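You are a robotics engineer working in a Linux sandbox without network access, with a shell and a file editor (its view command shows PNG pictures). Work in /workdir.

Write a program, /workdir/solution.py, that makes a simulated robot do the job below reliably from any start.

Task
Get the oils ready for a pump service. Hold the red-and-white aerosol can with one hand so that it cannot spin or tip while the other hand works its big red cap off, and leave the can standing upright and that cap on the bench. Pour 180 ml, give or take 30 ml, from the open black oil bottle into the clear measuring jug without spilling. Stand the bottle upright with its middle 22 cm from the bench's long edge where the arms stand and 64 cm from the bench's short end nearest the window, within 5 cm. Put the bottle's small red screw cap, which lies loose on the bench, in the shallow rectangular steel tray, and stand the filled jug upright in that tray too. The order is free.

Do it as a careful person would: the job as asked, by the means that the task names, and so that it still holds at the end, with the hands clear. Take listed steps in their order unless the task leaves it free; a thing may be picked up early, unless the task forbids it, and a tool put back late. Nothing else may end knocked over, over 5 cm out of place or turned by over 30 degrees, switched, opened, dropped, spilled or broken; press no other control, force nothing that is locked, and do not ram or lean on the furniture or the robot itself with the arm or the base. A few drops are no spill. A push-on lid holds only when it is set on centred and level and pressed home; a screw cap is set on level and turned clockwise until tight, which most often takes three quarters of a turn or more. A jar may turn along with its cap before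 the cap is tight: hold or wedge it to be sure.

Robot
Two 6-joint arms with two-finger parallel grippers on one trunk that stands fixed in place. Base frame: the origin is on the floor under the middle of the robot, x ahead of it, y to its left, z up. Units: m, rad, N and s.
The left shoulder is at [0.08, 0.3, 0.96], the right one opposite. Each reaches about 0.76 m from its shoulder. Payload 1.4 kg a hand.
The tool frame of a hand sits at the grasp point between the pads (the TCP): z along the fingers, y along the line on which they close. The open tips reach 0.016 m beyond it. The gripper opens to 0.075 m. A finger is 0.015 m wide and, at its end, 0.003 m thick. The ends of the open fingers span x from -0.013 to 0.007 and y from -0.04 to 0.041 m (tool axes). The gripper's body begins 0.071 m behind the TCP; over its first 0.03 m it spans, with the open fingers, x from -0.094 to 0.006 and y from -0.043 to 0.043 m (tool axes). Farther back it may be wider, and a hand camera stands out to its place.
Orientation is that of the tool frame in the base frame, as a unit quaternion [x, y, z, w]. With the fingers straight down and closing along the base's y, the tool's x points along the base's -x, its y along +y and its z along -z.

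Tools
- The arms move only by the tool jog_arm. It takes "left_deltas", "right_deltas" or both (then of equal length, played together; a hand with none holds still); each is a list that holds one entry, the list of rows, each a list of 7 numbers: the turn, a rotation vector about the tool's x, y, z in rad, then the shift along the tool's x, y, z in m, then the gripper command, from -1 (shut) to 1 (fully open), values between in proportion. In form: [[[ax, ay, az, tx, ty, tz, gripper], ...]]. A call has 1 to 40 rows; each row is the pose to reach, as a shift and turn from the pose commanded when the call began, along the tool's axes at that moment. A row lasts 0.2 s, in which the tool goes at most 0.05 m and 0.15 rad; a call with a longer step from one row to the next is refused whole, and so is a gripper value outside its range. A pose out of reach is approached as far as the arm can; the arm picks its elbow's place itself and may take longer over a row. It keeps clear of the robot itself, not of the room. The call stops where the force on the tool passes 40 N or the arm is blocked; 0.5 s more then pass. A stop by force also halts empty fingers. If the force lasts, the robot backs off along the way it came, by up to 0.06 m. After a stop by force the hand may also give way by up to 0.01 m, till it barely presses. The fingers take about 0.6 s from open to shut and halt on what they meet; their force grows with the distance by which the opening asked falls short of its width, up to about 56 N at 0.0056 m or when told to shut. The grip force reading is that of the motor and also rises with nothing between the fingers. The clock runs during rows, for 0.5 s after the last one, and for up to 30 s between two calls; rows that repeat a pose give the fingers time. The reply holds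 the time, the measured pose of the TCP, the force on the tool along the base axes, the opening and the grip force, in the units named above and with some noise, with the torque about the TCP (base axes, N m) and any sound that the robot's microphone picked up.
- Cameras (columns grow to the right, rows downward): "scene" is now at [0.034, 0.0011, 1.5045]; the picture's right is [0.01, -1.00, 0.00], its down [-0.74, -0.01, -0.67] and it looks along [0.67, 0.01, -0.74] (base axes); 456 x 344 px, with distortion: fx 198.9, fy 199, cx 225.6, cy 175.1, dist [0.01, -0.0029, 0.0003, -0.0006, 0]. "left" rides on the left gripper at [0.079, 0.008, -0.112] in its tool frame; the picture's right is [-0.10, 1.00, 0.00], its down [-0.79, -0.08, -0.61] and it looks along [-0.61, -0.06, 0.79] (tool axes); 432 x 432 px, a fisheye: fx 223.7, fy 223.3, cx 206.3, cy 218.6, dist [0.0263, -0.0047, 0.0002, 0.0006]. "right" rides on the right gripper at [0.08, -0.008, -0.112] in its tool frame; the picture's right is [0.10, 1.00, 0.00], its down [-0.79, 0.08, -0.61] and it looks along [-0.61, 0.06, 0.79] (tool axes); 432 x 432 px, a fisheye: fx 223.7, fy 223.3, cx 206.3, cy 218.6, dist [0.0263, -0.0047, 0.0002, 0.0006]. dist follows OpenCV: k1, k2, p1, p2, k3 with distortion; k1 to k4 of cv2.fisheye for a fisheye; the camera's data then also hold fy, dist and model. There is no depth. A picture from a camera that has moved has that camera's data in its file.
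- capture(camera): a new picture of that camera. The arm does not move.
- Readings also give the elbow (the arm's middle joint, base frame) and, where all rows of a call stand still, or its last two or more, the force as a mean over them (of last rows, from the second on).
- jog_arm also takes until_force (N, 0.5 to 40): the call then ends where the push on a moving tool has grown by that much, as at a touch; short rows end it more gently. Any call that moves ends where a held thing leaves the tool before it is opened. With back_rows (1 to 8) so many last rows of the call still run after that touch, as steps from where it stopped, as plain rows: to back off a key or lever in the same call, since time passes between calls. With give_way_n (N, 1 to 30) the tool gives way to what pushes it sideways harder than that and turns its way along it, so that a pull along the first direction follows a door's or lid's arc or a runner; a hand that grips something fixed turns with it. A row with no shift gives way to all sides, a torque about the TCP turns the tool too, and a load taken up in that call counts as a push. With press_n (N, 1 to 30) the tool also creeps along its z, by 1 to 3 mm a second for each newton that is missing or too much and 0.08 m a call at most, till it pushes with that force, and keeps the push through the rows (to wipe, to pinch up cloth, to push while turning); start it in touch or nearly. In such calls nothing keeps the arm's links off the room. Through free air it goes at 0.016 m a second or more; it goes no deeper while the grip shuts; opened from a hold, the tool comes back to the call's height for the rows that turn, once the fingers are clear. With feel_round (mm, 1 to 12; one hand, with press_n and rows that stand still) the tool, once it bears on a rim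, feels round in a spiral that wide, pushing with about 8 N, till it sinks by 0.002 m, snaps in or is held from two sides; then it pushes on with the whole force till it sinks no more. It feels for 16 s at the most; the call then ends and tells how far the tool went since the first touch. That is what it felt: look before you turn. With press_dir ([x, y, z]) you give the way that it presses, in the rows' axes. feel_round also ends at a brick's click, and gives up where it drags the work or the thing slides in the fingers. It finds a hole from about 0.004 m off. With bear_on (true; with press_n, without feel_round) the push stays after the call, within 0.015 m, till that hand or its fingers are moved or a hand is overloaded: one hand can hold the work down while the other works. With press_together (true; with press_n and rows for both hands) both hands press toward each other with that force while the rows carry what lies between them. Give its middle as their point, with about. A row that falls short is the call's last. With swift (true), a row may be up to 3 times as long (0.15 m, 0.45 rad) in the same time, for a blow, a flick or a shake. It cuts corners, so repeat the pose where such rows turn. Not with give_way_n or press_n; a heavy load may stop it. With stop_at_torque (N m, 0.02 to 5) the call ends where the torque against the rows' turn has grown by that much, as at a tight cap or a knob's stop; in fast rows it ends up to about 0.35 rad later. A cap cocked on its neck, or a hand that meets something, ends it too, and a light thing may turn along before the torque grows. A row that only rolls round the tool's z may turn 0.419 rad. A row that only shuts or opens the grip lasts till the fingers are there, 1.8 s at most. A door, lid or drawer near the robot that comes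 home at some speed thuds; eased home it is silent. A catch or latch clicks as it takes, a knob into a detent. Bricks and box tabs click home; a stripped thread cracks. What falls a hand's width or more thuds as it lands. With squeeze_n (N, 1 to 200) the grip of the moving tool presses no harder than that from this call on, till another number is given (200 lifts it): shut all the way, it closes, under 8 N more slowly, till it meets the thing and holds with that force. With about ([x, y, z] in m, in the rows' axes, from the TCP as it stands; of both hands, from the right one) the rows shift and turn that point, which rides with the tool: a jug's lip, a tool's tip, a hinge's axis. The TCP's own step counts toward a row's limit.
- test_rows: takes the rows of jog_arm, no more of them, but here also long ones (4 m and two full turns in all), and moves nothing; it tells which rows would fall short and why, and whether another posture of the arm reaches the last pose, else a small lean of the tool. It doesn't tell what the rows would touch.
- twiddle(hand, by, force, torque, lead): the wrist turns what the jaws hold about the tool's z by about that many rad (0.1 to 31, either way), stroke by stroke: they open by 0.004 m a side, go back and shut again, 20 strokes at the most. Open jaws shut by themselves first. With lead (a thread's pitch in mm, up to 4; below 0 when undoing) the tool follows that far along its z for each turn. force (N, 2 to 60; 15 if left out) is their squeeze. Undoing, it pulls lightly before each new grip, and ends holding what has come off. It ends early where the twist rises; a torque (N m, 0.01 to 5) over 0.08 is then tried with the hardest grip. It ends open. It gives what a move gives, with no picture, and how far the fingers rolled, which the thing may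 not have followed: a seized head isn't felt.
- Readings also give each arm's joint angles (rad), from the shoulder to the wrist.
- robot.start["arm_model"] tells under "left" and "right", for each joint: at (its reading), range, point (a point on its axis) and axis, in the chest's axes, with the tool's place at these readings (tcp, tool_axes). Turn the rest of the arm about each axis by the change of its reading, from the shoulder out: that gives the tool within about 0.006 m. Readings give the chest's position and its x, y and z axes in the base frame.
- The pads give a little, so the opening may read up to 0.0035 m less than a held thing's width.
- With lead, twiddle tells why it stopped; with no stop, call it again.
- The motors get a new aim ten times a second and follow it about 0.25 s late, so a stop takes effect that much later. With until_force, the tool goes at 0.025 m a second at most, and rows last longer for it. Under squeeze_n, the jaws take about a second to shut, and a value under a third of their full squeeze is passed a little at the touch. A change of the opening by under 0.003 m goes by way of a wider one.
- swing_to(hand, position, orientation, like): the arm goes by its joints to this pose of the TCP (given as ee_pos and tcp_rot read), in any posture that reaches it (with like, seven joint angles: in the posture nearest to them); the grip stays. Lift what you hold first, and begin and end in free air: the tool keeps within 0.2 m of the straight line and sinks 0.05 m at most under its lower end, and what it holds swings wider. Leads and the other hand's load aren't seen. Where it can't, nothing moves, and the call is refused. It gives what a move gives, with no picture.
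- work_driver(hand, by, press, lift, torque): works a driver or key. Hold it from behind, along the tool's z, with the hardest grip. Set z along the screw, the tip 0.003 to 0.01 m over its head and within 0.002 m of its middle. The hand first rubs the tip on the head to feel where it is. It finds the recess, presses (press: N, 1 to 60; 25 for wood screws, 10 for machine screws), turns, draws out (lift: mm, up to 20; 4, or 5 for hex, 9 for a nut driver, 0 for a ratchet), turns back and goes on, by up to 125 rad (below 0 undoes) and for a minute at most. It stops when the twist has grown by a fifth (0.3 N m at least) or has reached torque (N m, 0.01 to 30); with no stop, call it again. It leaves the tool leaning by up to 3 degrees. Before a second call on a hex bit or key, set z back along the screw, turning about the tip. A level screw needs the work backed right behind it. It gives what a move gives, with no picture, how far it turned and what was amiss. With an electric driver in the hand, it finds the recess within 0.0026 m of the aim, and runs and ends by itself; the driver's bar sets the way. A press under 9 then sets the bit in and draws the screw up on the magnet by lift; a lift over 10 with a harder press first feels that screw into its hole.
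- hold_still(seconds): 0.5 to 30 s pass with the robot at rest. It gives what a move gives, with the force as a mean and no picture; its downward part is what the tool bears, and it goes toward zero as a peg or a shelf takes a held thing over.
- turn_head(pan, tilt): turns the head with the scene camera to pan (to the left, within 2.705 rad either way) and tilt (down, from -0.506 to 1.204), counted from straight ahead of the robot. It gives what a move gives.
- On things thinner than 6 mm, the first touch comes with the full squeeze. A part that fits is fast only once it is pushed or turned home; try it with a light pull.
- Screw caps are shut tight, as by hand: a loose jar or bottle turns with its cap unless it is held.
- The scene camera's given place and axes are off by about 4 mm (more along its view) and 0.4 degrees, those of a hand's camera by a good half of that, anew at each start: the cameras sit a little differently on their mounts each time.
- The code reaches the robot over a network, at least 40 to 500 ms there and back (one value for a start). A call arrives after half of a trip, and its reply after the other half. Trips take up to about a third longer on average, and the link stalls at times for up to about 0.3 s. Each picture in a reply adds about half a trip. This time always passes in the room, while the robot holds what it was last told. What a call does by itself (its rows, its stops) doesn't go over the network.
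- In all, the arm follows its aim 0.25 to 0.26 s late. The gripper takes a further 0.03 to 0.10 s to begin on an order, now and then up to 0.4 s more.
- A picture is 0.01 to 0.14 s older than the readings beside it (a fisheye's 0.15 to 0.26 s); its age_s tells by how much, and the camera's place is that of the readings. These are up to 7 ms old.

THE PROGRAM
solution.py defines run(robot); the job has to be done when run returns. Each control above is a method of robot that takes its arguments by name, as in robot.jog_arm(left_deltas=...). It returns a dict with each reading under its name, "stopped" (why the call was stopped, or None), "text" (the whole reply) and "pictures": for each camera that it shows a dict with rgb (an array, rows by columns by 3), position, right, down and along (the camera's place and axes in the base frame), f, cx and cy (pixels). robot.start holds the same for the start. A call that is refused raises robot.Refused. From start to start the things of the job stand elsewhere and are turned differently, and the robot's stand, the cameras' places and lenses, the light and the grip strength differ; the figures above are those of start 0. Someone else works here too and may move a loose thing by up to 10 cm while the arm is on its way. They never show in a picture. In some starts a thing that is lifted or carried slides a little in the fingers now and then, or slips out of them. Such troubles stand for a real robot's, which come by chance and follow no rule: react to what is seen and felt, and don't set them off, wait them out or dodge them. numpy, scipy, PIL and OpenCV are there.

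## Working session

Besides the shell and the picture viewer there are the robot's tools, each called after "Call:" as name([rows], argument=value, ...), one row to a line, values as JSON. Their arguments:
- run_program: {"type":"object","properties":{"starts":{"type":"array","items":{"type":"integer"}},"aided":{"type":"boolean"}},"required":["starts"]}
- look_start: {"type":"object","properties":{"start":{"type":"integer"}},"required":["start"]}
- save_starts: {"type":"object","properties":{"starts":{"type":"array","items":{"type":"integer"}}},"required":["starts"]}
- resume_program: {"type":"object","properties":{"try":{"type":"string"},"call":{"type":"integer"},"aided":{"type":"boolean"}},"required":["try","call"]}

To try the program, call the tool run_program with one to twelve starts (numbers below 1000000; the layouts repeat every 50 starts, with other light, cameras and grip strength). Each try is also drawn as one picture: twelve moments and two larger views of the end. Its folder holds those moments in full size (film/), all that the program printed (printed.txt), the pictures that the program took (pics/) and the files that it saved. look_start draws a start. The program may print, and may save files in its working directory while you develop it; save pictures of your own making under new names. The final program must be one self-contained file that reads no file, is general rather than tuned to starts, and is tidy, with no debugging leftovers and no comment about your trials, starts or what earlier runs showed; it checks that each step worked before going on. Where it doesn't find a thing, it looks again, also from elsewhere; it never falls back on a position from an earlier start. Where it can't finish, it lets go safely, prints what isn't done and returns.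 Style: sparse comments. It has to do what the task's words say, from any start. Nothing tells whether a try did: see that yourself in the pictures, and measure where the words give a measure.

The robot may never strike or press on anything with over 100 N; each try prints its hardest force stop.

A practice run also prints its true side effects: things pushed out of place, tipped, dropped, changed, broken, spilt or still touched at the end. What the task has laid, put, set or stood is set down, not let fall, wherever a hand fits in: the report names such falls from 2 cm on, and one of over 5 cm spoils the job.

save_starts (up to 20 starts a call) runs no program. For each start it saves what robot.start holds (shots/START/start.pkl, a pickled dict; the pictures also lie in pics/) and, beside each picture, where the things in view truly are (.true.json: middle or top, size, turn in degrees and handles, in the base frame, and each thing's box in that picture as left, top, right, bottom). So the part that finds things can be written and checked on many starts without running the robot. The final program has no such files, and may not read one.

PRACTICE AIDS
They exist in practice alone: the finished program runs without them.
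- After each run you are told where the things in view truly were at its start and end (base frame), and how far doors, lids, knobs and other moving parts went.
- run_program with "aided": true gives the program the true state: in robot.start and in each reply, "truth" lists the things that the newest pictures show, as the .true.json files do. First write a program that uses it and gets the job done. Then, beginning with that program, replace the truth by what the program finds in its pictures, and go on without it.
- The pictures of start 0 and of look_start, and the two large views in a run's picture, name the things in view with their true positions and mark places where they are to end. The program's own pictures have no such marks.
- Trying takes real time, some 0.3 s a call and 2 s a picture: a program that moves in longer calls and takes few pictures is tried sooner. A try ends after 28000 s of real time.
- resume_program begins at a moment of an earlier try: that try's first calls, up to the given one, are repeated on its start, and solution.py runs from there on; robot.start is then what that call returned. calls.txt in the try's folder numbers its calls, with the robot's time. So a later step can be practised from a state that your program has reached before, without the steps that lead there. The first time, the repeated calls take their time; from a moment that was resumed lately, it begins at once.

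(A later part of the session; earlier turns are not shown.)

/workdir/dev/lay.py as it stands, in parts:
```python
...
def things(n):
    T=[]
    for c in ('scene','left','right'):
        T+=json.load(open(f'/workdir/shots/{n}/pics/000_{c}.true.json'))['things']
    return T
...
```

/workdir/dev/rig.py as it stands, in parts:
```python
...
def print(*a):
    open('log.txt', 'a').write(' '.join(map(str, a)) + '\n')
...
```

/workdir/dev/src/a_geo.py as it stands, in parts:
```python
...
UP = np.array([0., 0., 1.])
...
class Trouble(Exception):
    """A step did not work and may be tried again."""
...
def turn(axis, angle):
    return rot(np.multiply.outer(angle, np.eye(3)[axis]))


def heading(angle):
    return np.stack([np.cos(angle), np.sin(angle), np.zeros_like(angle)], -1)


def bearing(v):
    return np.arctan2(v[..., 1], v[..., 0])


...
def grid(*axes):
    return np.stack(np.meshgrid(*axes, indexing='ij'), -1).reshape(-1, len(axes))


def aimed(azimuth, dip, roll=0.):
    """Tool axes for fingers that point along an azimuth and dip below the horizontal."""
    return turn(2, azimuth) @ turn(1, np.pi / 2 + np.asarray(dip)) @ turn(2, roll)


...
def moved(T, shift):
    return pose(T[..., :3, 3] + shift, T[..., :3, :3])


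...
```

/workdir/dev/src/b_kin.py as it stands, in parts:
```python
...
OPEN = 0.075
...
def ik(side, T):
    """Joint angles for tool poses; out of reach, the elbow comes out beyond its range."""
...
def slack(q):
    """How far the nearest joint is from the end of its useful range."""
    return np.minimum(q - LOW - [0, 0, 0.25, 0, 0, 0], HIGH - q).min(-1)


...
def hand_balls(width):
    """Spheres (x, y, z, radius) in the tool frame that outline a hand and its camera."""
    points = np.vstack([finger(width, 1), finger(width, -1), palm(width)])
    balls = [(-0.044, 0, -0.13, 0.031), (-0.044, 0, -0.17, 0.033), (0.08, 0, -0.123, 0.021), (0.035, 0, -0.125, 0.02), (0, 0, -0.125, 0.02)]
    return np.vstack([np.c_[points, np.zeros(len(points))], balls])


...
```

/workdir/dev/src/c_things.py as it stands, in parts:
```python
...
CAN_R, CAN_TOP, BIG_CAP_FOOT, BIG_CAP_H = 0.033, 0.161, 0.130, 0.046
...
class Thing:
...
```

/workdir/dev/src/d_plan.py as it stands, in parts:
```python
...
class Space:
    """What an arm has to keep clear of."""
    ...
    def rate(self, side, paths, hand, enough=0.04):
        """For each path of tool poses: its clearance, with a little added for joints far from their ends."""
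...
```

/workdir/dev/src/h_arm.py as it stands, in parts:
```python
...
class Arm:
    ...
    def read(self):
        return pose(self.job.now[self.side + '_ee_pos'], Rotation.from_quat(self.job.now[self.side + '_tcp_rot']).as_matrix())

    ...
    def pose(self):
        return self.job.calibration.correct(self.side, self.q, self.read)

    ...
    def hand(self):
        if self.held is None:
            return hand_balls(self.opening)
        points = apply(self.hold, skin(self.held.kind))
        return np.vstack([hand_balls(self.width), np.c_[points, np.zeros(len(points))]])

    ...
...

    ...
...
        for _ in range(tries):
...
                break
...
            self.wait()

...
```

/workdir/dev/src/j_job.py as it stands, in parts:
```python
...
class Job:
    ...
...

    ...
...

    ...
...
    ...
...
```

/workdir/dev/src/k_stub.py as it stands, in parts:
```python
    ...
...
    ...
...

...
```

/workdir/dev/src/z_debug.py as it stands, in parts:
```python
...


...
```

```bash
            self.job.now = self.job.robot.jog_arm(**{self.side + '_deltas': [rows.tolist()]}, **options)
            self.command = part[-1]
            note_move(self, part)  #D
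            if self.job.now['stopped']:
                self.resync()
                raise Trouble(f"the {side} arm was stopped: {self.job.now['stopped']}")

    def follow(self, legs):
        """Eases along each leg in turn."""
        path, last = [], self.aim
        for leg in legs:
            first, final = line(last, leg[0], 0.012, 0.04), line(leg[-2] if len(leg) > 1 else last, leg[-1], 0.008, 0.03)
            path += [final] if len(leg) == 1 else [first, leg[1:-1], final]
            last = leg[-1]
        self.play(np.concatenate(path))

    def slide(self, goal, step=0.008, **options):
        self.play(line(self.aim, goal, step, 0.04), **options)

    def wait(self, rows=2, **options):
        self.play(np.array([self.aim] * rows), **options)

    def settle(self, tolerance=0.0015, tries=3):
        for _ in range(tries):
            error = offset(self.pose, self.aim)
            if np.linalg.norm(error[:3]) < tolerance and np.linalg.norm(error[3:]) < 10 * tolerance:
                break
            self.trim = self.trim + ik(self.side, self.aim) - ik(self.side, self.pose)
            self.wait()

    def jaws(self, opening):
        if opening != self.opening:
            self.opening = opening
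            self.wait(4)

E
cat > dev/src/j_job.py <<'E'

# ---------------------------------------------------------------- the job

WEIGHT = {'can': 3.4, 'open can': 3.3, 'bottle': 4.6, 'jug': 3.0, 'small cap': 0., 'big cap': 0.}
TARGET_ML, ML_WEIGHT = 180, 0.0086


class Job:
    def __init__(self, robot):
        self.robot, self.now = robot, robot.start
        self.calibration = Calibration()
        self.arms = {side: Arm(self, side) for side in SIDES}
        self.things, self.clutter = {}, []
        self.poured = 0.

    # ------------------------------------------------------------ moving about

    def other(self, arm):
        return self.arms[SIDES[arm.side == 'left']]

    def space(self, arm, without=None):
        things = [thing for name, thing in self.things.items() if name != without and all(thing is not a.held for a in self.arms.values())]
        return Space(things + self.clutter, self.other(arm).balls())

    def travel(self, arm, goal, margin=0.035):
        arm.follow(self.space(arm).route(arm.side, arm.aim, goal, arm.hand(), arm.held is not None, margin))

    def park(self, arm):
        rest = fk(arm.side, [1.1 if arm.side == 'left' else -1.1, -0.3, 1.7, 0.9, 0, 0])
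        if np.abs(offset(arm.aim, rest)).max() > 0.05:
            arm.trim = np.zeros(6)
            self.travel(arm, rest)

    def rise(self, arm):
        q = ik(arm.side, arm.aim)
        arm.follow([fk(arm.side, q - np.outer(np.linspace(0.05, 0.75, 13), np.eye(6)[1]))])
        self.park(arm)

    def vantages(self, arm, point, azimuths, ranges, elevations):
        """Hand poses whose camera sees a point a little below the fingertips, and how good each is."""
        azimuth, distance, elevation = grid(azimuths, ranges, elevations).T
        eyes = point - distance[:, None] * aimed(azimuth, elevation)[..., 2]
        R = aimed(azimuth, elevation + 0.33)
        poses = pose(eyes - R @ CAMERA_ON_HAND, R)
        space = self.space(arm)
        score = space.rate(arm.side, poses[:, None], arm.hand(), 0.05)
        sight = eyes[:, None] + (point - eyes)[:, None] * np.linspace(0, 0.9, 12)[:, None]
        others = Space([thing for thing in space.things if apart(thing.at, point) > 0.02 and thing.kind not in ('tray', 'clutter')])
        return poses, score - 0.5 * np.maximum(0.05 - others.gap(sight, 0), 0)

    def overlook(self, arm, point, azimuth):
        azimuths = azimuth + np.linspace(-1.2, 1.2, 13)
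        ranges, elevations = [0.27, 0.32, 0.38], [0.5, 0.7, 0.9]
        poses, score = self.vantages(arm, point, azimuths, ranges, elevations)
        score -= np.abs(grid(azimuths, ranges, elevations) - [azimuth, 0.27, 0.7]) @ [0.015, 0.05, 0.01]
        if score.max() < 0:
            raise Trouble('no place to look from')
        self.travel(arm, poses[score.argmax()])

    # ------------------------------------------------------------ picking up and setting down

    def grip_scores(self, arm, name, grips, frame):
        grasps, ways = frame @ grips.poses, grips.ways @ frame[:3, :3].T
        paths = np.stack([moved(grasps, -back * ways) for back in (1, 0.5, 0)] + [moved(grasps, 0.04 * UP)], 1)
        return self.space(arm, name).rate(arm.side, paths, hand_balls(grips.opening)) + grips.merit

    def choose_grip(self, name, grips, sides, need, usable=None):
        """The best arm and grip with enough clearance; usable tells how well one serves what follows."""
        scores = np.array([self.grip_scores(self.arms[side], name, grips, self.things[name].frame) - 0.01 * i for i, side in enumerate(sides)])
        best = need, None
        for i, k in np.array(np.unravel_index(np.argsort(-scores, None), scores.shape)).T:
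            if scores[i, k] <= best[0]:
                break
            score = min(scores[i, k], usable(self.arms[sides[i]], k)) if usable else scores[i, k]
            if score > best[0]:
                best = score, (self.arms[sides[i]], k)
        note('grip', name, best[0], best[1] and (best[1][0].side, best[1][1]))  #D
        return best[1]

    def pick(self, name, grips, sides, need, usable=None):
        for _ in range(4):
            choice = self.choose_grip(name, grips, sides, need, usable)
            if choice is None:
                raise Trouble(f'no room to take the {name}')
            arm, k = choice
            self.park(self.other(arm))
            if self.reach(arm, name, grips, k):
                self.close(arm, name, grips, k)
                return arm
        raise Trouble(f'the {name} is not where it was seen')

    def reach(self, arm, name, grips, k):
        """Brings the open fingers round a thing; gives up as soon as something is found to have moved."""
        thing = self.things[name]

        def stage(back):
            return moved(thing.frame @ grips.poses[k], -back * thing.frame[:3, :3] @ grips.ways[k])

        arm.opening = grips.opening
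        self.overlook(arm, thing.at + 0.5 * BLOCKS[thing.kind][:, 6].max() * UP, bearing(stage(0)[:3, 2]))
        if self.review(arm):
            return False
        self.travel(arm, stage(1))
        for back in (0.45, 0):
            arm.settle()
            if not self.confirm(arm, name):
                self.withdraw(arm, stage(1))
                return False
            arm.slide(stage(back))
        arm.settle(0.003, 1)
        return True

    def withdraw(self, arm, goal):
        arm.slide(goal, 0.012)

    def close(self, arm, name, grips, k):
        thing = self.things[name]
        arm.way = grips.ways[k] @ grips.poses[k, :3, :3]
        arm.clearance = grips.opening
        arm.jaws(0.)
        if abs(arm.width - grips.width) > 0.005:
            self.let_go(arm)
            raise Trouble(f'the fingers missed the {name}')
        nominal = np.linalg.inv(grips.poses[k])
        slip = (np.linalg.inv(arm.pose) @ thing.frame - nominal)[:3, 3] * [1, 0, 1]
        arm.held, arm.hold = thing, moved(nominal, slip)
        arm.aim = thing.frame @ np.linalg.inv(arm.hold)
        arm.slide(moved(arm.aim, 0.01 * UP), 0.002, load=self.weight(thing))
        arm.slide(moved(arm.aim, 0.02 * UP))
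        arm.settle(0.004, 2)
        self.snap(arm, 'lifted')  #D

    def weight(self, thing):
        return WEIGHT[thing.kind] - (thing.kind == 'bottle') * ML_WEIGHT * self.poured

    def let_go(self, arm):
        arm.held = None
        arm.jaws(arm.clearance)
        self.snap(arm, 'released')  #D
        self.withdraw(arm, moved(arm.aim, -arm.aim[:3, :3] @ arm.way))
        arm.trim = np.zeros(6)

    def place_scores(self, arm, name, frames, hold, way, opening):
        tools = frames @ np.linalg.inv(hold)
        ways = tools[:, :3, :3] @ way
        space, points = self.space(arm, name), skin(self.things[name].kind)
        paths = np.stack([moved(tools, -back * ways) for back in (1, 0.5, 0)] + [moved(tools, 0.04 * UP)], 1)
        score = space.rate(arm.side, paths, hand_balls(opening))
        some = score > -0.02
        score[some] = np.minimum(score[some], 0.8 * score[some].clip(0) * 0.2 + space.gap(apply(frames[some], points), 0))
        return score

    def place(self, arm, name, options):
        """Sets the held thing down on the best of the frames that options gives, with their merits."""
        thing = arm.held
        for look_again in (True, False):
            frames, merit = options()
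            score = self.place_scores(arm, name, frames, arm.hold, arm.way, arm.clearance) + merit
            note('place', name, score.max(), frames[score.argmax(), :3, 3])  #D
            if score.max() < -0.02:
                raise Trouble(f'no room to set the {name} down')
            frame = frames[score.argmax()]
            tool = frame @ np.linalg.inv(arm.hold)
            self.travel(arm, moved(tool, 0.04 * UP))
            arm.settle(0.002)
            if not (look_again and self.review(arm)):
                break
        arm.slide(moved(tool, 0.012 * UP))
        arm.settle(0.002, 2)
        self.set_down(arm, tool)
        thing.at, thing.yaw = frame[:3, 3].copy(), bearing(frame[:3, 0])
        self.let_go(arm)

    def set_down(self, arm, tool):
        arm.slide(moved(tool, -0.003 * UP), 0.004)
        arm.wait(3, load=0.)
        self.snap(arm, 'down')  #D

    # ------------------------------------------------------------ the can

    def spots(self, centre, radii):
        offsets = np.vstack([[0, 0, 0]] + [r * heading(AZIMUTHS[::4]) for r in radii])
        return centre + offsets, np.linalg.norm(offsets, axis=1)

    def frames(self, spots, merit, yaws):
        return pose(spots[:, None], turn(2, yaws)).reshape(-1, 4, 4), np.repeat(merit, len(yaws))

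    def can_places(self):
        spots, distance = self.spots(self.can_home, [0.015, 0.03])
        crowding = np.maximum(0.13 - np.linalg.norm(spots - self.goal, axis=1), 0)
        frames, merit = self.frames(spots, -0.3 * distance - 0.6 * crowding, np.array([0, -0.2, 0.2]))
        return frames, merit - merit.max() - 0.02 * np.abs(bearing(frames[:, :3, 0]))

    def big_cap_places(self):
        others = [thing for name, thing in self.things.items() if name != 'big cap']
        ys = [thing.at[1] for thing in others]
        spots = grid(self.edge + np.arange(0.06, 0.3, 0.03), np.arange(min(ys), max(ys) + 0.05, 0.03), [BENCH_Z])
        room = np.minimum(Space(others + self.clutter).gap(spots[:, None], CAN_R), np.linalg.norm(spots - self.goal, axis=1) - 0.13)
        room -= self.untidy(spots)
        best = np.argsort(-room)[:24]
        return self.frames(spots[best], 0.4 * (np.minimum(room[best], 0.1) - 0.1), AZIMUTHS[::2])

    def meeting(self, holder, puller, grasp):
        """Where the can is held up so that both hands reach it; grasp is the puller's pose on the can."""
        places = grid(self.edge + np.array([0.05, 0.1, 0.15]), [-0.12, -0.06, 0, 0.06], np.arange(0.86, 1.13, 0.04))
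        towards = bearing(np.linalg.inv(holder.hold)[:3, 2])
        yaws = (1 if holder.side == 'right' else -1) * np.arange(1.1, 2.05, 0.15) - towards
        frames, merit = self.frames(places, -0.03 * places[:, 2], yaws)
        space = Space(self.space(holder).things)
        held, pulls = frames @ np.linalg.inv(holder.hold), frames @ grasp
        back = heading(bearing(pulls[:, :3, 2]))
        score = space.rate(holder.side, np.stack([held, moved(held, -0.06 * UP)], 1), holder.hand(), 0.05)
        good = score > 0
        score[~good] = -1
        paths = np.stack([moved(pulls, -0.09 * back), pulls, moved(pulls, 0.11 * UP)], 1)
        score[good] = np.minimum(score[good], space.rate(puller.side, paths[good], hand_balls(OPEN), 0.05))
        note('meet', score.max(), frames[(score + merit).argmax(), :3, 3])  #D
        if score.max() < 0.01:
            raise Trouble('no room for both hands at the can')
        return held[(score + merit).argmax()]

    def pull_cap(self, holder, puller):
        azimuth = bearing(np.linalg.inv(holder.hold)[:3, 2]) + np.pi
        grasp = pose((BIG_CAP_FOOT + 0.028) * UP - 0.007 * heading(azimuth), aimed(azimuth, 0.7))
        self.travel(holder, self.meeting(holder, puller, grasp))
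        holder.settle(0.003)
        can = holder.pose @ holder.hold
        way = 0.09 * heading(bearing((can @ grasp)[:3, 2]))
        puller.opening = OPEN
        self.travel(puller, moved(can @ grasp, -way))
        for back in (0.5, 0):
            puller.settle()
            can = self.spot_cap(puller, can)
            puller.slide(moved(can @ grasp, -back * way))
        puller.settle(0.003, 1)
        self.snap(puller, 'at cap')  #D
        puller.way, puller.clearance = way @ puller.aim[:3, :3], OPEN
        puller.jaws(0.)
        if abs(puller.width - 2 * CAN_R) > 0.005:
            self.let_go(puller)
            raise Trouble('the fingers missed the big cap')
        hold = np.linalg.inv(puller.pose) @ moved(can, BIG_CAP_FOOT * UP)
        before = puller.pose[2, 3] - holder.pose[2, 3]
        for pull in range(7):
            arm, way = ((puller, 0.03), (holder, -0.025))[pull % 2]
            arm.slide(moved(arm.aim, way * UP), 0.005)
            if puller.pose[2, 3] - holder.pose[2, 3] - before > 0.065:
                break
        else:
            raise Trouble('the big cap did not come off')
        holder.held.kind = 'open can'
        puller.held = self.things['big cap'] = Thing('big cap', can[:3, 3])
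        puller.hold = hold
        puller.way = np.array([0.02, 0, -0.07]) @ aimed(0., 0.7)
        self.snap(puller, 'pulled')  #D
        puller.slide(moved(puller.aim, -0.1 * heading(bearing(puller.aim[:3, 2]))), 0.015)

    def uncap(self, need):
        holder = self.pick('can', can_grips(), ('right', 'left'), need)
        self.can_home = holder.held.at.copy()
        puller = self.other(holder)
        self.pull_cap(holder, puller)
        self.park(puller)
        self.place(holder, 'can', self.can_places)
        self.park(holder)
        self.place(puller, 'big cap', self.big_cap_places)
        self.park(puller)

    # ------------------------------------------------------------ the bottle

    def bottle_places(self):
        spots, distance = self.spots(self.goal, [0.015, 0.028])
        return self.frames(spots, -0.45 * distance, AZIMUTHS)

    def turn_bottle(self, need):
        """Lifts the bottle by its neck and stands it where a hand can take it by its narrow side."""
        right, grips, necks = self.arms['right'], bottle_grips(), neck_grips()
        spots, distance = self.spots(self.things['bottle'].at, [0.04, 0.08])
        spots = np.vstack([spots, self.spots(self.goal, [0.04, 0.08])[0]])
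        spots = spots[spots[:, 0] > self.edge + 0.08]
        frames, merit = self.frames(spots, -0.08 * np.linalg.norm(spots - self.things['bottle'].at, axis=1), AZIMUTHS[::2])
        sides = replace(grips, poses=grips.poses[1:2], ways=grips.ways[1:2], merit=grips.merit[1:2])
        space = self.space(right, 'bottle')
        tools = frames @ sides.poses[0]
        paths = np.stack([moved(tools, -back * frames[:, :3, :3] @ sides.ways[0]) for back in (1, 0.5, 0)], 1)
        ease = np.minimum(space.rate('right', paths, hand_balls(OPEN)), space.gap(apply(frames, skin('bottle')), 0)) + merit
        best = np.argsort(-ease)[:40]
        frames = np.concatenate([frames[best], frames[best] @ pose([0, 0, 0], turn(2, np.pi))])
        merit = np.tile(ease[best] - 0.04, 2)

        def usable(arm, k):
            T = necks.poses[k]
            return (self.place_scores(arm, 'bottle', frames, np.linalg.inv(T), necks.ways[k] @ T[:3, :3], necks.opening) + merit).max() + 0.01

        arm = self.pick('bottle', necks, ('right',), need, usable)
        self.place(arm, 'bottle', lambda: (frames, merit))

    def take_bottle(self, need):
        if self.choose_grip('bottle', bottle_grips(), ('right',), need + 0.003) is None:
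            self.turn_bottle(need)
        return self.pick('bottle', bottle_grips(), ('right',), need - 0.003)

    def pour_poses(self, arm, azimuth, sense, tilts):
        """Tool poses that tip the held bottle over its broad side, with the mouth above the jug."""
        tool = np.linalg.inv(arm.hold)
        tool = pose([0, 0, 0], turn(2, -np.pi * (tool[0, 2] < 0))) @ tool
        across = sense * heading(azimuth + np.pi / 2)
        upright = np.cos(np.minimum(tilts, np.pi / 2))[:, None]
        mouth = self.things['jug'].at + (JUG_H + 0.075 + 0.1 * upright ** 2) * UP - (0.024 + 0.1 * np.maximum(1 - tilts[:, None] / 0.8, 0)) * across
        R = turn(2, azimuth) @ turn(0, -sense * tilts)
        return pose(mouth - R @ (MOUTH * UP), R) @ tool

    def plan_pour(self, arm, watcher):
        tilts = np.radians([0, 25, 50, 70, 90, 107])
        options = grid(AZIMUTHS - np.pi, [1, -1])
        paths = np.array([self.pour_poses(arm, azimuth, sense, tilts) for azimuth, sense in options])
        things = self.space(arm).things
        score = Space(things).rate(arm.side, paths, arm.hand(), 0.02)
        score += Space([thing for thing in things if thing.kind != 'jug']).rate(arm.side, paths, arm.hand(), 0.05)
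        poses, sight = self.vantages(watcher, self.things['jug'].at + 0.02 * UP, AZIMUTHS, [0.28, 0.32], [0.36, 0.45])
        sight -= np.tile([0, 0.004, 0.004, 0.008], len(AZIMUTHS))
        best = 0, None
        for k in np.argsort(-score)[:6]:
            centres, radii = arm_balls(arm.side, ik(arm.side, paths[k]), arm.hand())
            swept = Space([], (centres.reshape(-1, 3), np.tile(radii, len(tilts))))
            watch = np.minimum(sight, swept.rate(watcher.side, poses[:, None], watcher.hand(), 0.05))
            if min(score[k], watch.max()) > 0.005 and score[k] + watch.max() > best[0]:
                best = score[k] + watch.max(), (*options[k], poses[watch.argmax()])
        note('pour plan', best[0], best[1] and best[1][:2], best[1] and best[1][2][:3, 3])  #D
        if best[1] is None:
            raise Trouble('no room to pour')
        return best[1]

    def pour(self, arm):
        watcher = self.other(arm)
        watcher.opening = OPEN
        for _ in range(4):
            azimuth, sense, post = self.plan_pour(arm, watcher)
            jug = self.things['jug'].at
            self.overlook(watcher, jug + 0.07 * UP, bearing(post[:3, 2]))
            if self.review(watcher):
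                continue
            self.travel(watcher, post)
            self.travel(arm, self.pour_poses(arm, azimuth, sense, np.zeros(1))[0])
            if self.confirm(watcher, 'jug'):
                break
        else:
            raise Trouble('the jug is not where it was seen')

        def tip(start, end, step, **options):
            tilts = np.radians(np.linspace(start, end, 2 + int(abs(end - start) / step))[1:])
            arm.play(self.pour_poses(arm, azimuth, sense, tilts), **options)

        arm.settle(0.004, 2)
        tip(0, 55, 3)
        arm.settle(0.003, 2)
        tip(55, 76, 2)
        arm.settle(0.003, 2)
        gauge = Gauge(self.snap(watcher, 'empty'), self.things['jug'].at)
        tilt, rate, then = 76., 0., self.now['clock']
        while self.poured + 0.9 * rate < TARGET_ML - 3 and tilt < 112:
            step = 2. if self.poured < 3 else np.clip((9 - rate) / 6, 0, 1)
            tip(tilt, tilt + step, 1.1, load=self.weight(arm.held))
            tilt += step
            level = max(gauge.read(self.snap(watcher, 'pour')), self.poured)
            rate, then, self.poured = (level - self.poured) / (self.now['clock'] - then), self.now['clock'], level
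            note('pour', then, tilt, level, rate)  #D
        tip(tilt, 70, 5)
        tip(70, 0, 4)
        self.poured = gauge.read(self.snap(watcher, 'full'))
        note('poured', self.poured)  #D
        self.park(watcher)

    def fill_jug(self, need):
        arm = self.take_bottle(need)
        self.pour(arm)
        self.place(arm, 'bottle', self.bottle_places)
        self.park(arm)

    # ------------------------------------------------------------ the tray

    def tray_places(self, along, across):
        spots = apply(self.things['tray'].frame, grid([-along, along], across, [TRAY_FLOOR]))
        return self.frames(spots, np.zeros(len(spots)), AZIMUTHS)

    def stow(self, name, grips, places, need):
        def usable(arm, k):
            T = grips.poses[k]
            return self.place_scores(arm, name, places()[0], np.linalg.inv(T), grips.ways[k] @ T[:3, :3], grips.opening).max() + 0.025

        arm = self.pick(name, grips, ('left',), need, usable)
        self.place(arm, name, places)
        self.park(arm)

    def stow_cap(self, need):
        self.stow('small cap', small_cap_grips(), lambda: self.tray_places(0.056, [-0.02, 0, 0.02]), need)

    def stow_jug(self, need):
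        self.stow('jug', jug_grips(), lambda: self.tray_places(0.023, [0]), need)

E
cat > dev/src/k_stub.py <<'E'
    # truth stubs
    def snap(self, arm, tag=''):
        camera = 'scene' if arm is None else arm.side
        reply = self.robot.capture(camera=camera)
        view = View(reply['pictures'][camera])
        view.T = self.calibration.scene_camera(view.read) if arm is None else self.calibration.hand_camera(camera, arm.q, view.read)
        if arm is None:
            view.free[:2] = view.free[-2:] = view.free[:, :2] = view.free[:, -2:] = 0
        else:
            g = view.rgb.max(-1); m = (view.pixels - view.c) / view.f
            ok = (g > 45) & ~((m[..., 1] > -0.2) & (np.abs(m[..., 0]) < 0.75) & (g < 80)) & ~((m[..., 1] > 0.4) & (np.abs(m[..., 0]) < 0.7))
            view.free = cv2.erode(ok.astype('f4'), np.ones((7, 7)))
        note_view(self, camera, tag, reply, view)
        return view

    def truth(self):
        big = False
        for name, t in TRUTH.items():
            if name in ('edge', 'end') or any(a.held is self.things.get(name, 0) for a in self.arms.values()): continue
            if name == 'big cap' and name not in self.things: continue
            yaw = t[3] if name in ('bottle', 'jug', 'tray') else 0.
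            at = np.r_[t[:2], BENCH_Z + (t[2] > .7935) * .002 * (name == 'small cap')]
            if name not in self.things: self.things[name] = Thing(name, at, yaw)
            old = self.things[name]
            big |= apart(old.at, at) > 0.015
            old.at, old.yaw = at, yaw
        return big

    def register(self, arm, view):
        scene = self.scene
        scene.T = self.calibration.scene_camera(scene.read)
        uv = scene.project(PLANE)
        bench = sample(log_grey(scene.rgb), uv, cv2.INTER_CUBIC)
        known = (PLANE[..., 0] > self.edge + 0.005) & (PLANE[..., 1] > self.end + 0.01) & (PLANE[..., 0] < self.edge + 0.9) & scene.inside(PLANE)
        start = view.T if self.calibration.count(arm.side) > 1 else align_roughly(view, bench, known)
        found = align(view, start, bench, known, scene.eye)
        if found is None:
            note('register failed')
            return
        note('register', arm.side, offset(view.T, found[0]) * [1, 1, 1, .0573, .0573, .0573])
        before = self.calibration.offsets(arm.side).copy()
        self.calibration.add(arm.side, arm.q, view.read, found[0], found[1], found[2] @ np.kron(np.eye(2), scene.T[:3, :3]))
        arm.aim = fk(arm.side, ik(arm.side, arm.aim) + self.calibration.offsets(arm.side) - before)
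        view.T = self.calibration.hand_camera(arm.side, arm.q, view.read)
        LOG[-1]['T'] = view.T

    def review(self, arm):
        view = self.snap(arm, 'review')
        if arm.held is None: self.register(arm, view)
        self.snap(None, 'review')
        return self.truth()

    def confirm(self, arm, name):
        self.snap(arm, 'confirm ' + name)
        return not self.truth()

    def spot_cap(self, arm, can):
        self.snap(arm, 'spot cap')
        t = TRUTH['big cap']
        note('cap seen', t[:3] - apply(can, 0.153 * UP[None])[0])
        return moved(can, t[:3] - apply(can, 0.153 * UP[None])[0])

    def untidy(self, spots):
        return 0

    def prepare(self):
        for arm in self.arms.values():
            self.rise(arm)
        self.now = self.robot.turn_head(pan=-0.5, tilt=0.95)
        self.snap(None, 'right end')
        self.now = self.robot.turn_head(pan=0, tilt=1.0)
        for _ in range(3): self.scene = self.snap(None, 'survey')
        self.edge, self.end = TRUTH['edge'], TRUTH['end']
        self.goal = np.array([self.edge + 0.22, self.end + 0.64, BENCH_Z])
        self.truth()
        at = np.array([thing.at for thing in self.things.values()])
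        self.clutter = [Thing('clutter', np.array([at[:, 0].max() + 0.17, 0, BENCH_Z])), Thing('clutter', np.array([0, at[:, 1].max() + 0.2, BENCH_Z]), np.pi / 2)]
        for arm in self.arms.values():
            m = 1 if arm.side == 'left' else -1
            for p, azimuth, dip, roll in (((0.38, 0.3, 1.08), 0, 1.3, 0), ((0.45, 0.2, 1.12), -0.3, 0.9, 0.8), ((0.45, 0.25, 1.12), 0.2, 0.9, -0.8), ((0.5, 0.15, 1.12), -0.6, 0.8, 0)):
                self.travel(arm, pose(np.multiply(p, [1, m, 1]), aimed(m * azimuth, dip, m * roll)))
                self.register(arm, self.snap(arm, 'calibrate'))
            self.park(arm)

    def work(self):
        self.prepare()
        for step in (self.uncap, self.fill_jug, self.stow_cap, self.stow_jug):
            note('==', step.__name__)
            step(0.008)
            self.snap(None, 'after'); self.truth()


CAMERA_ON_HAND = np.array([0.08, 0., -0.112])


def run(robot):
    Job(robot).work()
E
cat > dev/src/g_gauge.py <<'E'

# ---------------------------------------------------------------- the oil's level

def millilitres(depth):
    low, high = JUG_INNER, JUG_INNER + JUG_TAPER * depth
    return 1e6 * np.pi * depth * (low * low + low * high + high * high) / 3


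def yellowness(rgb):
    logs = np.log(rgb + 8)
    return (logs[..., 0] + logs[..., 1]) / 2 - logs[..., 2]


class Gauge:
    """Measures the oil in the jug by comparing pictures with one of the empty jug from the same place."""

    def __init__(self, empty, at):
        self.view, self.at = empty, at + JUG_FLOOR * UP
        self.empty = yellowness(empty.rgb)

    def read(self, view):
        oil = yellowness(view.rgb) - self.empty
        facing = bearing(view.eye - self.at)
        heights = np.arange(-0.02, 0.075, 0.0005)
        u = heading(facing + np.linspace(-0.7, 0.7, 21))
        def profile(u):
            return np.median(sample(oil, view.project(self.at + (JUG_INNER + JUG_TAPER * heights[:, None, None]) * u + heights[:, None, None] * UP)), 1)
        near, far = profile(u), profile(-u)
        if near.max() < 0.15:
            return 0.
        foot = heights[np.argmax(near > 0.5 * near.max())]
        surface = np.flatnonzero(far > 0.06)
        if not len(surface): return 0.
        top = surface[-1]
        top = np.flatnonzero(far > 0.5 * far[max(top - 12, 0)])[-1]
        note('gauge', foot, heights[top])  #D
        return millilitres(max(heights[top] - np.clip(foot, -.003, .003), 0))

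E
cat > dev/src/z_debug.py <<'E'


import pickle, traceback, time
LOG, TRUTH, JOB = [], {}, []


def show(a):
    if isinstance(a, (tuple, list)): return '(' + ' '.join(map(show, a)) + ')'
    if isinstance(a, np.ndarray): return '[' + ' '.join('%.1f' % (1000 * v) for v in a.ravel()) + ']'
    return '%.4g' % a if isinstance(a, float) else str(a)


def note(*a):
    open('log.txt', 'a').write(' '.join(map(show, a)) + '\n')


def note_move(arm, part):
    now, s = arm.job.now, arm.side
    e = offset(arm.pose, arm.aim) * [1, 1, 1, .0573, .0573, .0573]
    who = [f.name for f in traceback.extract_stack()[-6:-2]]
    LOG.append(dict(kind='move', side=s, commands=ik(s, part), q=ik(s, arm.read), load=arm.load, held=arm.held and arm.held.kind, hold=arm.hold, clock=now['clock'], who=who, opening=arm.opening, force=now[s + '_force'], torque=now[s + '_wrist_torque']))
    note('  ', s[0], who[-2] + '.' + who[-1], now['clock'], arm.pose[:3, 3], 'e', e, 'F', now[s + '_force'], 'w', arm.width, now['stopped'] or '', now.get('heard') or '')
    if now['stopped']: note(now['text'][:600])


def note_view(job, camera, tag, reply, view):
    seen = {}
    for t in reply.get('truth', []):
        if t['name'].startswith('front'): TRUTH['edge'], TRUTH['end'] = t['top'][0] - .125, t['top'][1] - .73
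        if 'centre' not in t or 'size' not in t: continue
        k = {'motor oil bottle': 'bottle', 'measuring jug': 'jug', 'penetrating oil can': 'can', 'steel parts tray': 'tray'}.get(t['name'])
        if t['name'] == 'lid': k = 'big cap' if t['size'][0] > .05 else 'small cap'
        if k is None: continue
        yaw = np.radians(t['yaw'])
        seen[k] = TRUTH[k] = np.r_[np.array(t['centre']) - (k == 'jug') * .012 * heading(yaw), yaw, t.get('tilt', 0)]
    LOG.append(dict(kind='view', camera=camera, tag=tag, picture=reply['pictures'][camera], T=view.T, truth=dict(TRUTH), seen=seen, clock=job.now['clock'], now={k: v for k, v in job.now.items() if k not in ('pictures', 'text', 'truth')},
                    x=job.calibration.x.copy(), things={k: (t.kind, t.at.copy(), t.yaw) for k, t in job.things.items()},
                    arms={s: dict(q=ik(s, a.pose), held=a.held and a.held.kind, hold=a.hold, width=a.width) for s, a in job.arms.items()}))
    held = [(a.held.kind, seen[k][:3] - apply(a.pose @ a.hold, {'can': .081, 'big cap': .023, 'small cap': .011, 'bottle': .111, 'jug': .072}[k] * UP[None])[0], 'tilt', seen[k][4]) for a in job.arms.values() for k in seen if a.held is not None and a.held is job.things.get(k)]
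    note('view', sum(e['kind'] == 'view' for e in LOG) - 1, camera, tag, *held)


plain_run = run


def run(robot):
    try:
        plain_run(robot)
    except Exception:
        note(traceback.format_exc())
    note('cpu', time.process_time())
    pickle.dump(LOG, open('log.pkl', 'wb'))
E
cat > dev/build.sh <<'E'
#!/bin/bash
cd /workdir
if [ "$1" = final ]; then cat $(ls dev/src/[a-y]_*.py) | grep -v '#D$' > solution.py; else cat dev/src/[a-z]_*.py > solution.py; fi
python -m py_compile solution.py && rm -rf __pycache__
E
chmod +x dev/build.sh; dev/build.sh
cat > dev/fake.py <<'E'
import sys,os,pickle,time; sys.path.insert(0,'/workdir/dev')
from lay import things
os.makedirs('/tmp/fake',exist_ok=True); os.chdir('/tmp/fake')
exec(open('/workdir/solution.py').read())
class Fake:
    def __init__(s,n):
        s.start=pickle.load(open(f'/workdir/shots/{n}/start.pkl','rb')); s.now=dict(s.start); s.T=things(n); s.first=True
        s.cmd={k:pose(s.now[k+'_ee_pos'],Rotation.from_quat(s.now[k+'_tcp_rot']).as_matrix()) for k in SIDES}
    def jog_arm(s,**kw):
        for k in SIDES:
            if k+'_deltas' in kw:
                rows=np.array(kw[k+'_deltas'][0]); T=s.cmd[k]=s.cmd[k]@pose(rows[-1,3:6],rot(rows[-1,:3])); q=ik(k,T); m=-1 if k=='left' else 1
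                s.now=dict(s.now,clock=s.now['clock']+.2*len(rows)+.5,stopped=None)
                s.now[k+'_ee_pos']=T[:3,3]; s.now[k+'_tcp_rot']=Rotation.from_matrix(T[:3,:3]).as_quat(); s.now[k+'_joint angles']=[m*q[0],q[1],0,q[2],q[3],m*q[4]+np.pi/2,m*q[5]]
                s.now[k+'_grip_width']=max((rows[-1,6]+1)/2*.075,W[0])
        return s.now
    def turn_head(s,**k): return s.now
    def capture(s,camera):
        r=dict(pictures=s.start['pictures'],truth=s.T if s.first else []); s.first=False; return r
W=[0]
for k in WEIGHT: WEIGHT[k]=0
ML_WEIGHT=0
Job.register=lambda *a:None
t0=Job.truth; Job.truth=lambda s:False if s.things else t0(s)
def spot(s,a,can): W[0]=.065; return can
Job.spot_cap=spot
c0=Job.close
def close(s,a,n,g,k): W[0]=g.width; c0(s,a,n,g,k); W[0]=0
Job.close=close
class Gauge:
    def __init__(s,*a): s.v=0
    def read(s,v): s.v=min(s.v+20,180); return s.v
for n in eval(sys.argv[1]):
    open('log.txt','w'); TRUTH.clear(); LOG.clear(); t=time.time(); r=Fake(n)
    try: plain_run(r); e=''
    except Trouble as x: e='TROUBLE '+str(x)+' '+'/'.join(f.name for f in traceback.extract_tb(x.__traceback__)[3:])
    L=[l.split() for l in open('log.txt')]
    print(n,'%.0fs'%(time.time()-t),'%.0f'%r.now['clock'],' '.join(f"{l[0][0]}{l[1][:3]}:{[1000*float(x) for x in l[1:4] if x.replace('.','').replace('-','').isdigit()][0]:.0f}" for l in L if l[0] in('grip','place','meet') or l[:2]==['pour','plan']),e,flush=True)
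E
python dev/fake.py "range(20)" > /tmp/f1 2>&1 & python dev/fake.py "range(20,21)" >/dev/null 2>&1; wait; cat /tmp/f1
```

```text
0 4s 341 gcan:34 gcan:34 m0.0:19 m-1:-1000 pcan:40 pbig:28 gbot:24 gbot:24 ppla:99 pbot:40 gsma:40 psma:16 gjug:40 pjug:16 
1 4s 385 gcan:33 m0.0:41 pcan:38 pbig:18 gbot:11 gbot:40 pbot:33 gbot:33 ppla:68 pbot:40 gsma:22 psma:17 gjug:40 pjug:16 
2 3s 352 gcan:34 m0.0:41 pcan:40 pbig:16 gbot:16 gbot:16 ppla:98 pbot:28 gsma:36 psma:17 gjug:40 pjug:16 
3 6s 407 gcan:34 m0.0:31 pcan:40 pbig:13 gbot:11 gbot:19 pbot:9 gbot:17 ppla:64 pbot:16 gsma:15 psma:17 gjug:40 pjug:17 
4 1s 96 gcan:34 m-1:-1000 TROUBLE no room for both hands at the can uncap/pull_cap/meeting
5 3s 226 gcan:34 m0.0:29 pcan:40 pbig:16 gbot:11 gbot:32 pbot:22 gbot:24 ppla:0 TROUBLE no room to pour fill_jug/pour/plan_pour
6 1s 94 gcan:31 m0.0:8 TROUBLE no room for both hands at the can uncap/pull_cap/meeting
7 5s 380 gcan:31 m0.0:44 pcan:36 pbig:22 gbot:11 gbot:40 pbot:35 gbot:33 ppla:80 pbot:40 gsma:25 psma:17 gjug:40 pjug:16 
8 2s 236 gcan:31 m0.0:34 pcan:37 pbig:9 gbot:11 gbot:40 pbot:37 gbot:35 ppla:0 TROUBLE no room to pour fill_jug/pour/plan_pour
9 1s 94 gcan:34 m-1:-1000 TROUBLE no room for both hands at the can uncap/pull_cap/meeting
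10 4s 388 gcan:34 m0.0:47 pcan:40 pbig:28 gbot:11 gbot:40 pbot:31 gbot:32 ppla:81 pbot:2 gsma:40 psma:17 gjug:40 pjug:17 
11 3s 350 gcan:34 m0.0:42 pcan:40 pbig:33 gbot:30 gbot:30 ppla:110 pbot:40 gsma:40 psma:16 gjug:40 pjug:16 
12 2s 239 gcan:24 m0.0:24 pcan:39 pbig:12 gbot:11 gbot:40 pbot:32 gbot:34 ppla:0 TROUBLE no room to pour fill_jug/pour/plan_pour
13 1s 95 gcan:34 m0.0:4 TROUBLE no room for both hands at the can uncap/pull_cap/meeting
14 3s 358 gcan:28 m0.0:41 pcan:34 pbig:24 gbot:11 gbot:40 pbot:40 gbot:37 ppla:113 pbot:40 gsma:16 psma:16 gjug:40 pjug:17 
15 3s 363 gcan:29 m0.0:41 pcan:35 pbig:28 gbot:11 gbot:40 pbot:33 gbot:37 ppla:105 pbot:35 gsma:40 psma:16 gjug:40 pjug:16 
16 1s 93 gcan:32 m-1:-1000 TROUBLE no room for both hands at the can uncap/pull_cap/meeting
17 1s 200 gcan:28 m0.0:47 pcan:34 pbig:30 gbot:31 gbot:31 ppla:0 TROUBLE no room to pour fill_jug/pour/plan_pour
18 3s 385 gcan:27 m0.0:40 pcan:32 pbig:32 gbot:11 gbot:40 pbot:34 gbot:35 ppla:108 pbot:40 gsma:40 psma:17 gjug:40 pjug:17 
19 2s 333 gcan:34 m0.0:47 pcan:37 pbig:26 gbot:33 gbot:33 ppla:105 pbot:23 gsma:40 psma:16 gjug:40 pjug:16 
```

```bash
cd /workdir; cat > dev/t17.py <<'E'
import sys,time; sys.path.insert(0,'dev')
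for f in 'a_geo b_kin c_things d_plan'.split(): exec(open(f'dev/src/{f}.py').read())
hold=np.linalg.inv(pose(.103*UP-.003*heading(0.),aimed(0.,.14)))
grasp=pose(.158*UP-.007*heading(np.pi),aimed(np.pi,.7))
for tilt in (0,.15,.3,.45):
  print('tilt',tilt)
  for z in (.9,.95,1.0,1.05,1.1):
    row=[]
    for x in (.3,.35,.4,.45,.5,.55):
        y,az=grid(np.arange(-.2,.2,.04),np.arange(.8,2.3,.1)).T
        F=pose(np.c_[0*y+x,y,0*y+z],turn(2,az)@turn(1,tilt))
        H=F@np.linalg.inv(hold); P=F@grasp; ax=F[:,:3,2]; b=F[:,:3,0]
        s=np.min([slack(ik('right',T)) for T in (H,moved(H,-.06*ax))]+[slack(ik('left',T)) for T in (P,moved(P,.09*b),moved(P,.11*ax))],0)
        i=s.argmax(); row.append(f'{s[i]:5.2f} y{y[i]:5.2f} az{az[i]:.1f} n{(s>.1).sum():3d}')
    print(z,' | '.join(row))
E
python dev/t17.py
```

```text
tilt 0
0.9  0.34 y 0.04 az1.8 n 35 |  0.28 y 0.04 az1.8 n 24 |  0.20 y 0.08 az1.9 n 12 |  0.13 y 0.12 az2.0 n  2 | -0.26 y-0.20 az1.1 n  0 | -0.26 y-0.20 az1.1 n  0
0.95  0.16 y 0.00 az1.9 n 10 |  0.11 y 0.04 az2.0 n  2 | -0.02 y 0.12 az2.1 n  0 | -0.26 y-0.20 az1.1 n  0 | -0.26 y-0.20 az1.1 n  0 | -0.26 y-0.20 az1.2 n  0
1.0 -0.25 y 0.12 az2.2 n  0 | -0.26 y-0.20 az1.1 n  0 | -0.26 y-0.20 az1.2 n  0 | -0.26 y-0.20 az1.2 n  0 | -0.26 y-0.20 az1.2 n  0 | -0.26 y-0.20 az1.2 n  0
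1.05 -0.26 y-0.20 az1.2 n  0 | -0.26 y-0.20 az1.2 n  0 | -0.26 y-0.20 az1.2 n  0 | -0.26 y-0.20 az1.2 n  0 | -0.26 y-0.20 az1.3 n  0 | -0.26 y-0.20 az1.3 n  0
1.1 -0.26 y-0.20 az1.2 n  0 | -0.26 y-0.20 az1.3 n  0 | -0.26 y-0.20 az1.3 n  0 | -0.26 y-0.20 az1.3 n  0 | -0.26 y-0.20 az1.3 n  0 | -0.26 y-0.20 az1.3 n  0
tilt 0.15
0.9  0.47 y 0.00 az1.7 n 48 |  0.41 y-0.04 az1.6 n 43 |  0.36 y 0.00 az1.7 n 25 |  0.30 y 0.08 az1.9 n 10 | -0.26 y-0.20 az1.1 n  0 | -0.26 y-0.20 az1.1 n  0
0.95  0.38 y 0.00 az1.8 n 32 |  0.32 y 0.04 az1.9 n 19 |  0.28 y 0.08 az2.0 n  7 | -0.13 y 0.04 az1.9 n  0 | -0.26 y-0.20 az1.2 n  0 | -0.26 y-0.20 az1.2 n  0
1.0  0.23 y 0.00 az2.0 n  7 |  0.12 y 0.08 az2.1 n  2 | -0.26 y-0.20 az1.2 n  0 | -0.26 y-0.20 az1.2 n  0 | -0.26 y-0.20 az1.2 n  0 | -0.26 y-0.20 az1.2 n  0
1.05 -0.26 y-0.20 az1.2 n  0 | -0.26 y-0.20 az1.2 n  0 | -0.26 y-0.20 az1.2 n  0 | -0.26 y-0.20 az1.2 n  0 | -0.26 y-0.20 az1.3 n  0 | -0.26 y-0.20 az1.3 n  0
1.1 -0.26 y-0.20 az1.2 n  0 | -0.26 y-0.20 az1.2 n  0 | -0.26 y-0.20 az1.3 n  0 | -0.26 y-0.20 az1.3 n  0 | -0.26 y-0.20 az1.3 n  0 | -0.26 y-0.20 az1.3 n  0
tilt 0.3
0.9  0.53 y-0.04 az1.7 n 58 |  0.49 y-0.04 az1.7 n 54 |  0.47 y-0.08 az1.6 n 36 |  0.44 y-0.04 az1.7 n 20 |  0.21 y-0.04 az1.7 n  4 | -0.26 y-0.20 az1.2 n  0
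0.95  0.53 y-0.04 az1.7 n 42 |  0.49 y-0.04 az1.7 n 33 |  0.46 y-0.04 az1.7 n 17 |  0.39 y 0.00 az1.8 n  6 | -0.26 y-0.20 az1.2 n  0 | -0.26 y-0.20 az1.2 n  0
1.0  0.47 y-0.04 az1.8 n 25 |  0.43 y-0.04 az1.8 n 14 |  0.24 y-0.04 az1.8 n  4 | -0.26 y-0.20 az1.2 n  0 | -0.26 y-0.20 az1.2 n  0 | -0.26 y-0.20 az1.3 n  0
1.05  0.17 y-0.04 az1.9 n  5 | -0.03 y 0.00 az1.9 n  0 | -0.26 y-0.20 az1.2 n  0 | -0.26 y-0.20 az1.2 n  0 | -0.26 y-0.20 az1.3 n  0 | -0.26 y-0.20 az1.3 n  0
1.1 -0.26 y-0.20 az1.2 n  0 | -0.26 y-0.20 az1.2 n  0 | -0.26 y-0.20 az1.2 n  0 | -0.26 y-0.20 az1.3 n  0 | -0.26 y-0.20 az1.3 n  0 | -0.26 y-0.20 az1.3 n  0
tilt 0.45
0.9  0.57 y-0.16 az1.6 n 60 |  0.57 y-0.12 az1.7 n 55 |  0.52 y-0.12 az1.7 n 42 |  0.43 y-0.16 az1.6 n 26 |  0.34 y-0.12 az1.6 n  9 | -0.26 y-0.20 az1.2 n  0
0.95  0.55 y-0.08 az1.8 n 47 |  0.45 y-0.08 az1.7 n 40 |  0.41 y-0.08 az1.7 n 25 |  0.37 y-0.12 az1.6 n 10 | -0.26 y-0.20 az1.2 n  0 | -0.26 y-0.20 az1.3 n  0
1.0  0.49 y-0.08 az1.7 n 32 |  0.38 y-0.12 az1.6 n 20 |  0.31 y-0.04 az1.7 n 11 |  0.01 y-0.04 az1.7 n  0 | -0.26 y-0.20 az1.3 n  0 | -0.26 y-0.20 az1.3 n  0
1.05  0.38 y-0.08 az1.6 n 15 |  0.26 y-0.04 az1.7 n  5 | -0.01 y-0.04 az1.7 n  0 | -0.26 y-0.20 az1.3 n  0 | -0.26 y-0.20 az1.3 n  0 | -0.26 y-0.20 az1.3 n  0
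1.1 -0.02 y-0.08 az1.7 n  0 | -0.26 y-0.20 az1.2 n  0 | -0.26 y-0.20 az1.2 n  0 | -0.26 y-0.20 az1.3 n  0 | -0.26 y-0.20 az1.3 n  0 | -0.26 y-0.20 az1.3 n  0
```

```bash
cd /workdir; python - <<'E'
s=open('dev/src/j_job.py').read()
a=s.index("    def meeting("); b=s.index("    def uncap(")
s=s[:a]+'''    def meeting(self, holder, puller, grasp):
        """Where the can is held up so that both hands reach it; grasp is the puller's pose on the can."""
        sign = 1 if holder.side == 'right' else -1
        x, y, z, azimuth, lean = grid(np.arange(0.26, 0.5, 0.04), [-0.14, -0.08, -0.02, 0.04], np.arange(0.87, 1.08, 0.04), np.arange(1.3, 2.05, 0.15), [0.15, 0.3, 0.45]).T
        frames = pose(np.c_[x, sign * y, z], turn(2, sign * azimuth) @ turn(1, lean) @ turn(2, -bearing(np.linalg.inv(holder.hold)[:3, 2])))
        held, pulls, axis = frames @ np.linalg.inv(holder.hold), frames @ grasp, frames[:, :3, 2]
        back = frames[:, :3, :3] @ heading(bearing(grasp[:3, 2]))
        holds, pulls = np.stack([held, moved(held, -0.06 * axis)], 1), np.stack([moved(pulls, -0.09 * back), pulls, moved(pulls, 0.1 * axis)], 1)
        easy = (slack(ik(holder.side, holds)).min(1) > 0.15) & (slack(ik(puller.side, pulls)).min(1) > 0.15)
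        space = Space(self.space(holder).things)
        score = np.minimum(space.rate(holder.side, holds[easy], holder.hand(), 0.05), space.rate(puller.side, pulls[easy], hand_balls(OPEN), 0.05))
        if score.max() < 0.01:
            raise Trouble('no room for both hands at the can')
        score -= (0.1 * np.maximum(self.edge + 0.04 - x, 0) + 0.02 * z + 0.005 * lean)[easy]
        note('meet', score.max(), frames[easy][score.argmax(), :3, 3], lean[easy][score.argmax()])  #D
        return held[easy][score.argmax()]

    def pull_cap(self, holder, puller):
        azimuth = bearing(np.linalg.inv(holder.hold)[:3, 2]) + np.pi
        grasp = pose((BIG_CAP_FOOT + 0.028) * UP - 0.007 * heading(azimuth), aimed(azimuth, 0.7))
        self.travel(holder, self.meeting(holder, puller, grasp))
        holder.settle(0.003)
        can = holder.pose @ holder.hold
        way, axis = 0.09 * can[:3, :3] @ heading(azimuth), can[:3, 2]
        puller.opening = OPEN
        self.travel(puller, moved(can @ grasp, -way))
        for back in (0.5, 0):
            puller.settle()
            can = self.spot_cap(puller, can)
            puller.slide(moved(can @ grasp, -back * way))
        puller.settle(0.003, 1)
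        self.snap(puller, 'at cap')  #D
        puller.way, puller.clearance = way @ puller.aim[:3, :3], OPEN
        puller.jaws(0.)
        if abs(puller.width - 2 * CAN_R) > 0.005:
            self.let_go(puller)
            raise Trouble('the fingers missed the big cap')

        def span():
            return (puller.pose - holder.pose)[:3, 3] @ axis

        before = span()
        for arm, pull in itertools.islice(itertools.cycle([(puller, 0.03), (holder, -0.022)]), 8):
            arm.slide(moved(arm.aim, pull * axis), 0.005)
            if span() - before > 0.065:
                break
        else:
            raise Trouble('the big cap did not come off')
        holder.held.kind = 'open can'
        puller.held = self.things['big cap'] = Thing('big cap', can[:3, 3])
        puller.hold = np.linalg.inv(moved(grasp, -BIG_CAP_FOOT * UP))
        puller.way = np.array([0.02, 0, -0.07]) @ aimed(0., 0.7)
        self.snap(puller, 'pulled')  #D
        puller.slide(moved(puller.aim, -way), 0.015)

'''+s[b:]
s=s.replace("        best = 0, None\n        for k in np.argsort(-score)[:6]:","        best = 0, None\n        note('pour options', score.max(), sight.max())  #D\n        for k in np.argsort(-score)[:6]:")
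open('dev/src/j_job.py','w').write(s)
s=open('dev/fake.py').read()
s=s.replace("os.makedirs('/tmp/fake',exist_ok=True); os.chdir('/tmp/fake')","D='/tmp/fake'+(sys.argv[2] if len(sys.argv)>2 else ''); os.makedirs(D,exist_ok=True); os.chdir(D)")
open('dev/fake.py','w').write(s)
E
dev/build.sh; for n in 5 8 12 17; do python dev/fake.py "[$n]"; grep "pour " /tmp/fake/log.txt; done
```

```text
5 3s 227 gcan:34 m0.0:31 pcan:40 pbig:16 gbot:11 gbot:32 pbot:22 gbot:24 ppla:0 TROUBLE no room to pour fill_jug/pour/plan_pour
pour options 0.06647 0.05
pour plan 0 None None
8 2s 234 gcan:31 m0.0:31 pcan:37 pbig:9 gbot:11 gbot:40 pbot:37 gbot:35 ppla:0 TROUBLE no room to pour fill_jug/pour/plan_pour
pour options 0.06666 0.05
pour plan 0 None None
12 2s 237 gcan:24 m0.0:25 pcan:39 pbig:12 gbot:11 gbot:40 pbot:32 gbot:34 ppla:0 TROUBLE no room to pour fill_jug/pour/plan_pour
pour options 0.06968 0.05
pour plan 0 None None
17 2s 202 gcan:28 m0.0:32 pcan:34 pbig:30 gbot:31 gbot:31 ppla:0 TROUBLE no room to pour fill_jug/pour/plan_pour
pour options 0.06378 0.05
pour plan 0 None None
```

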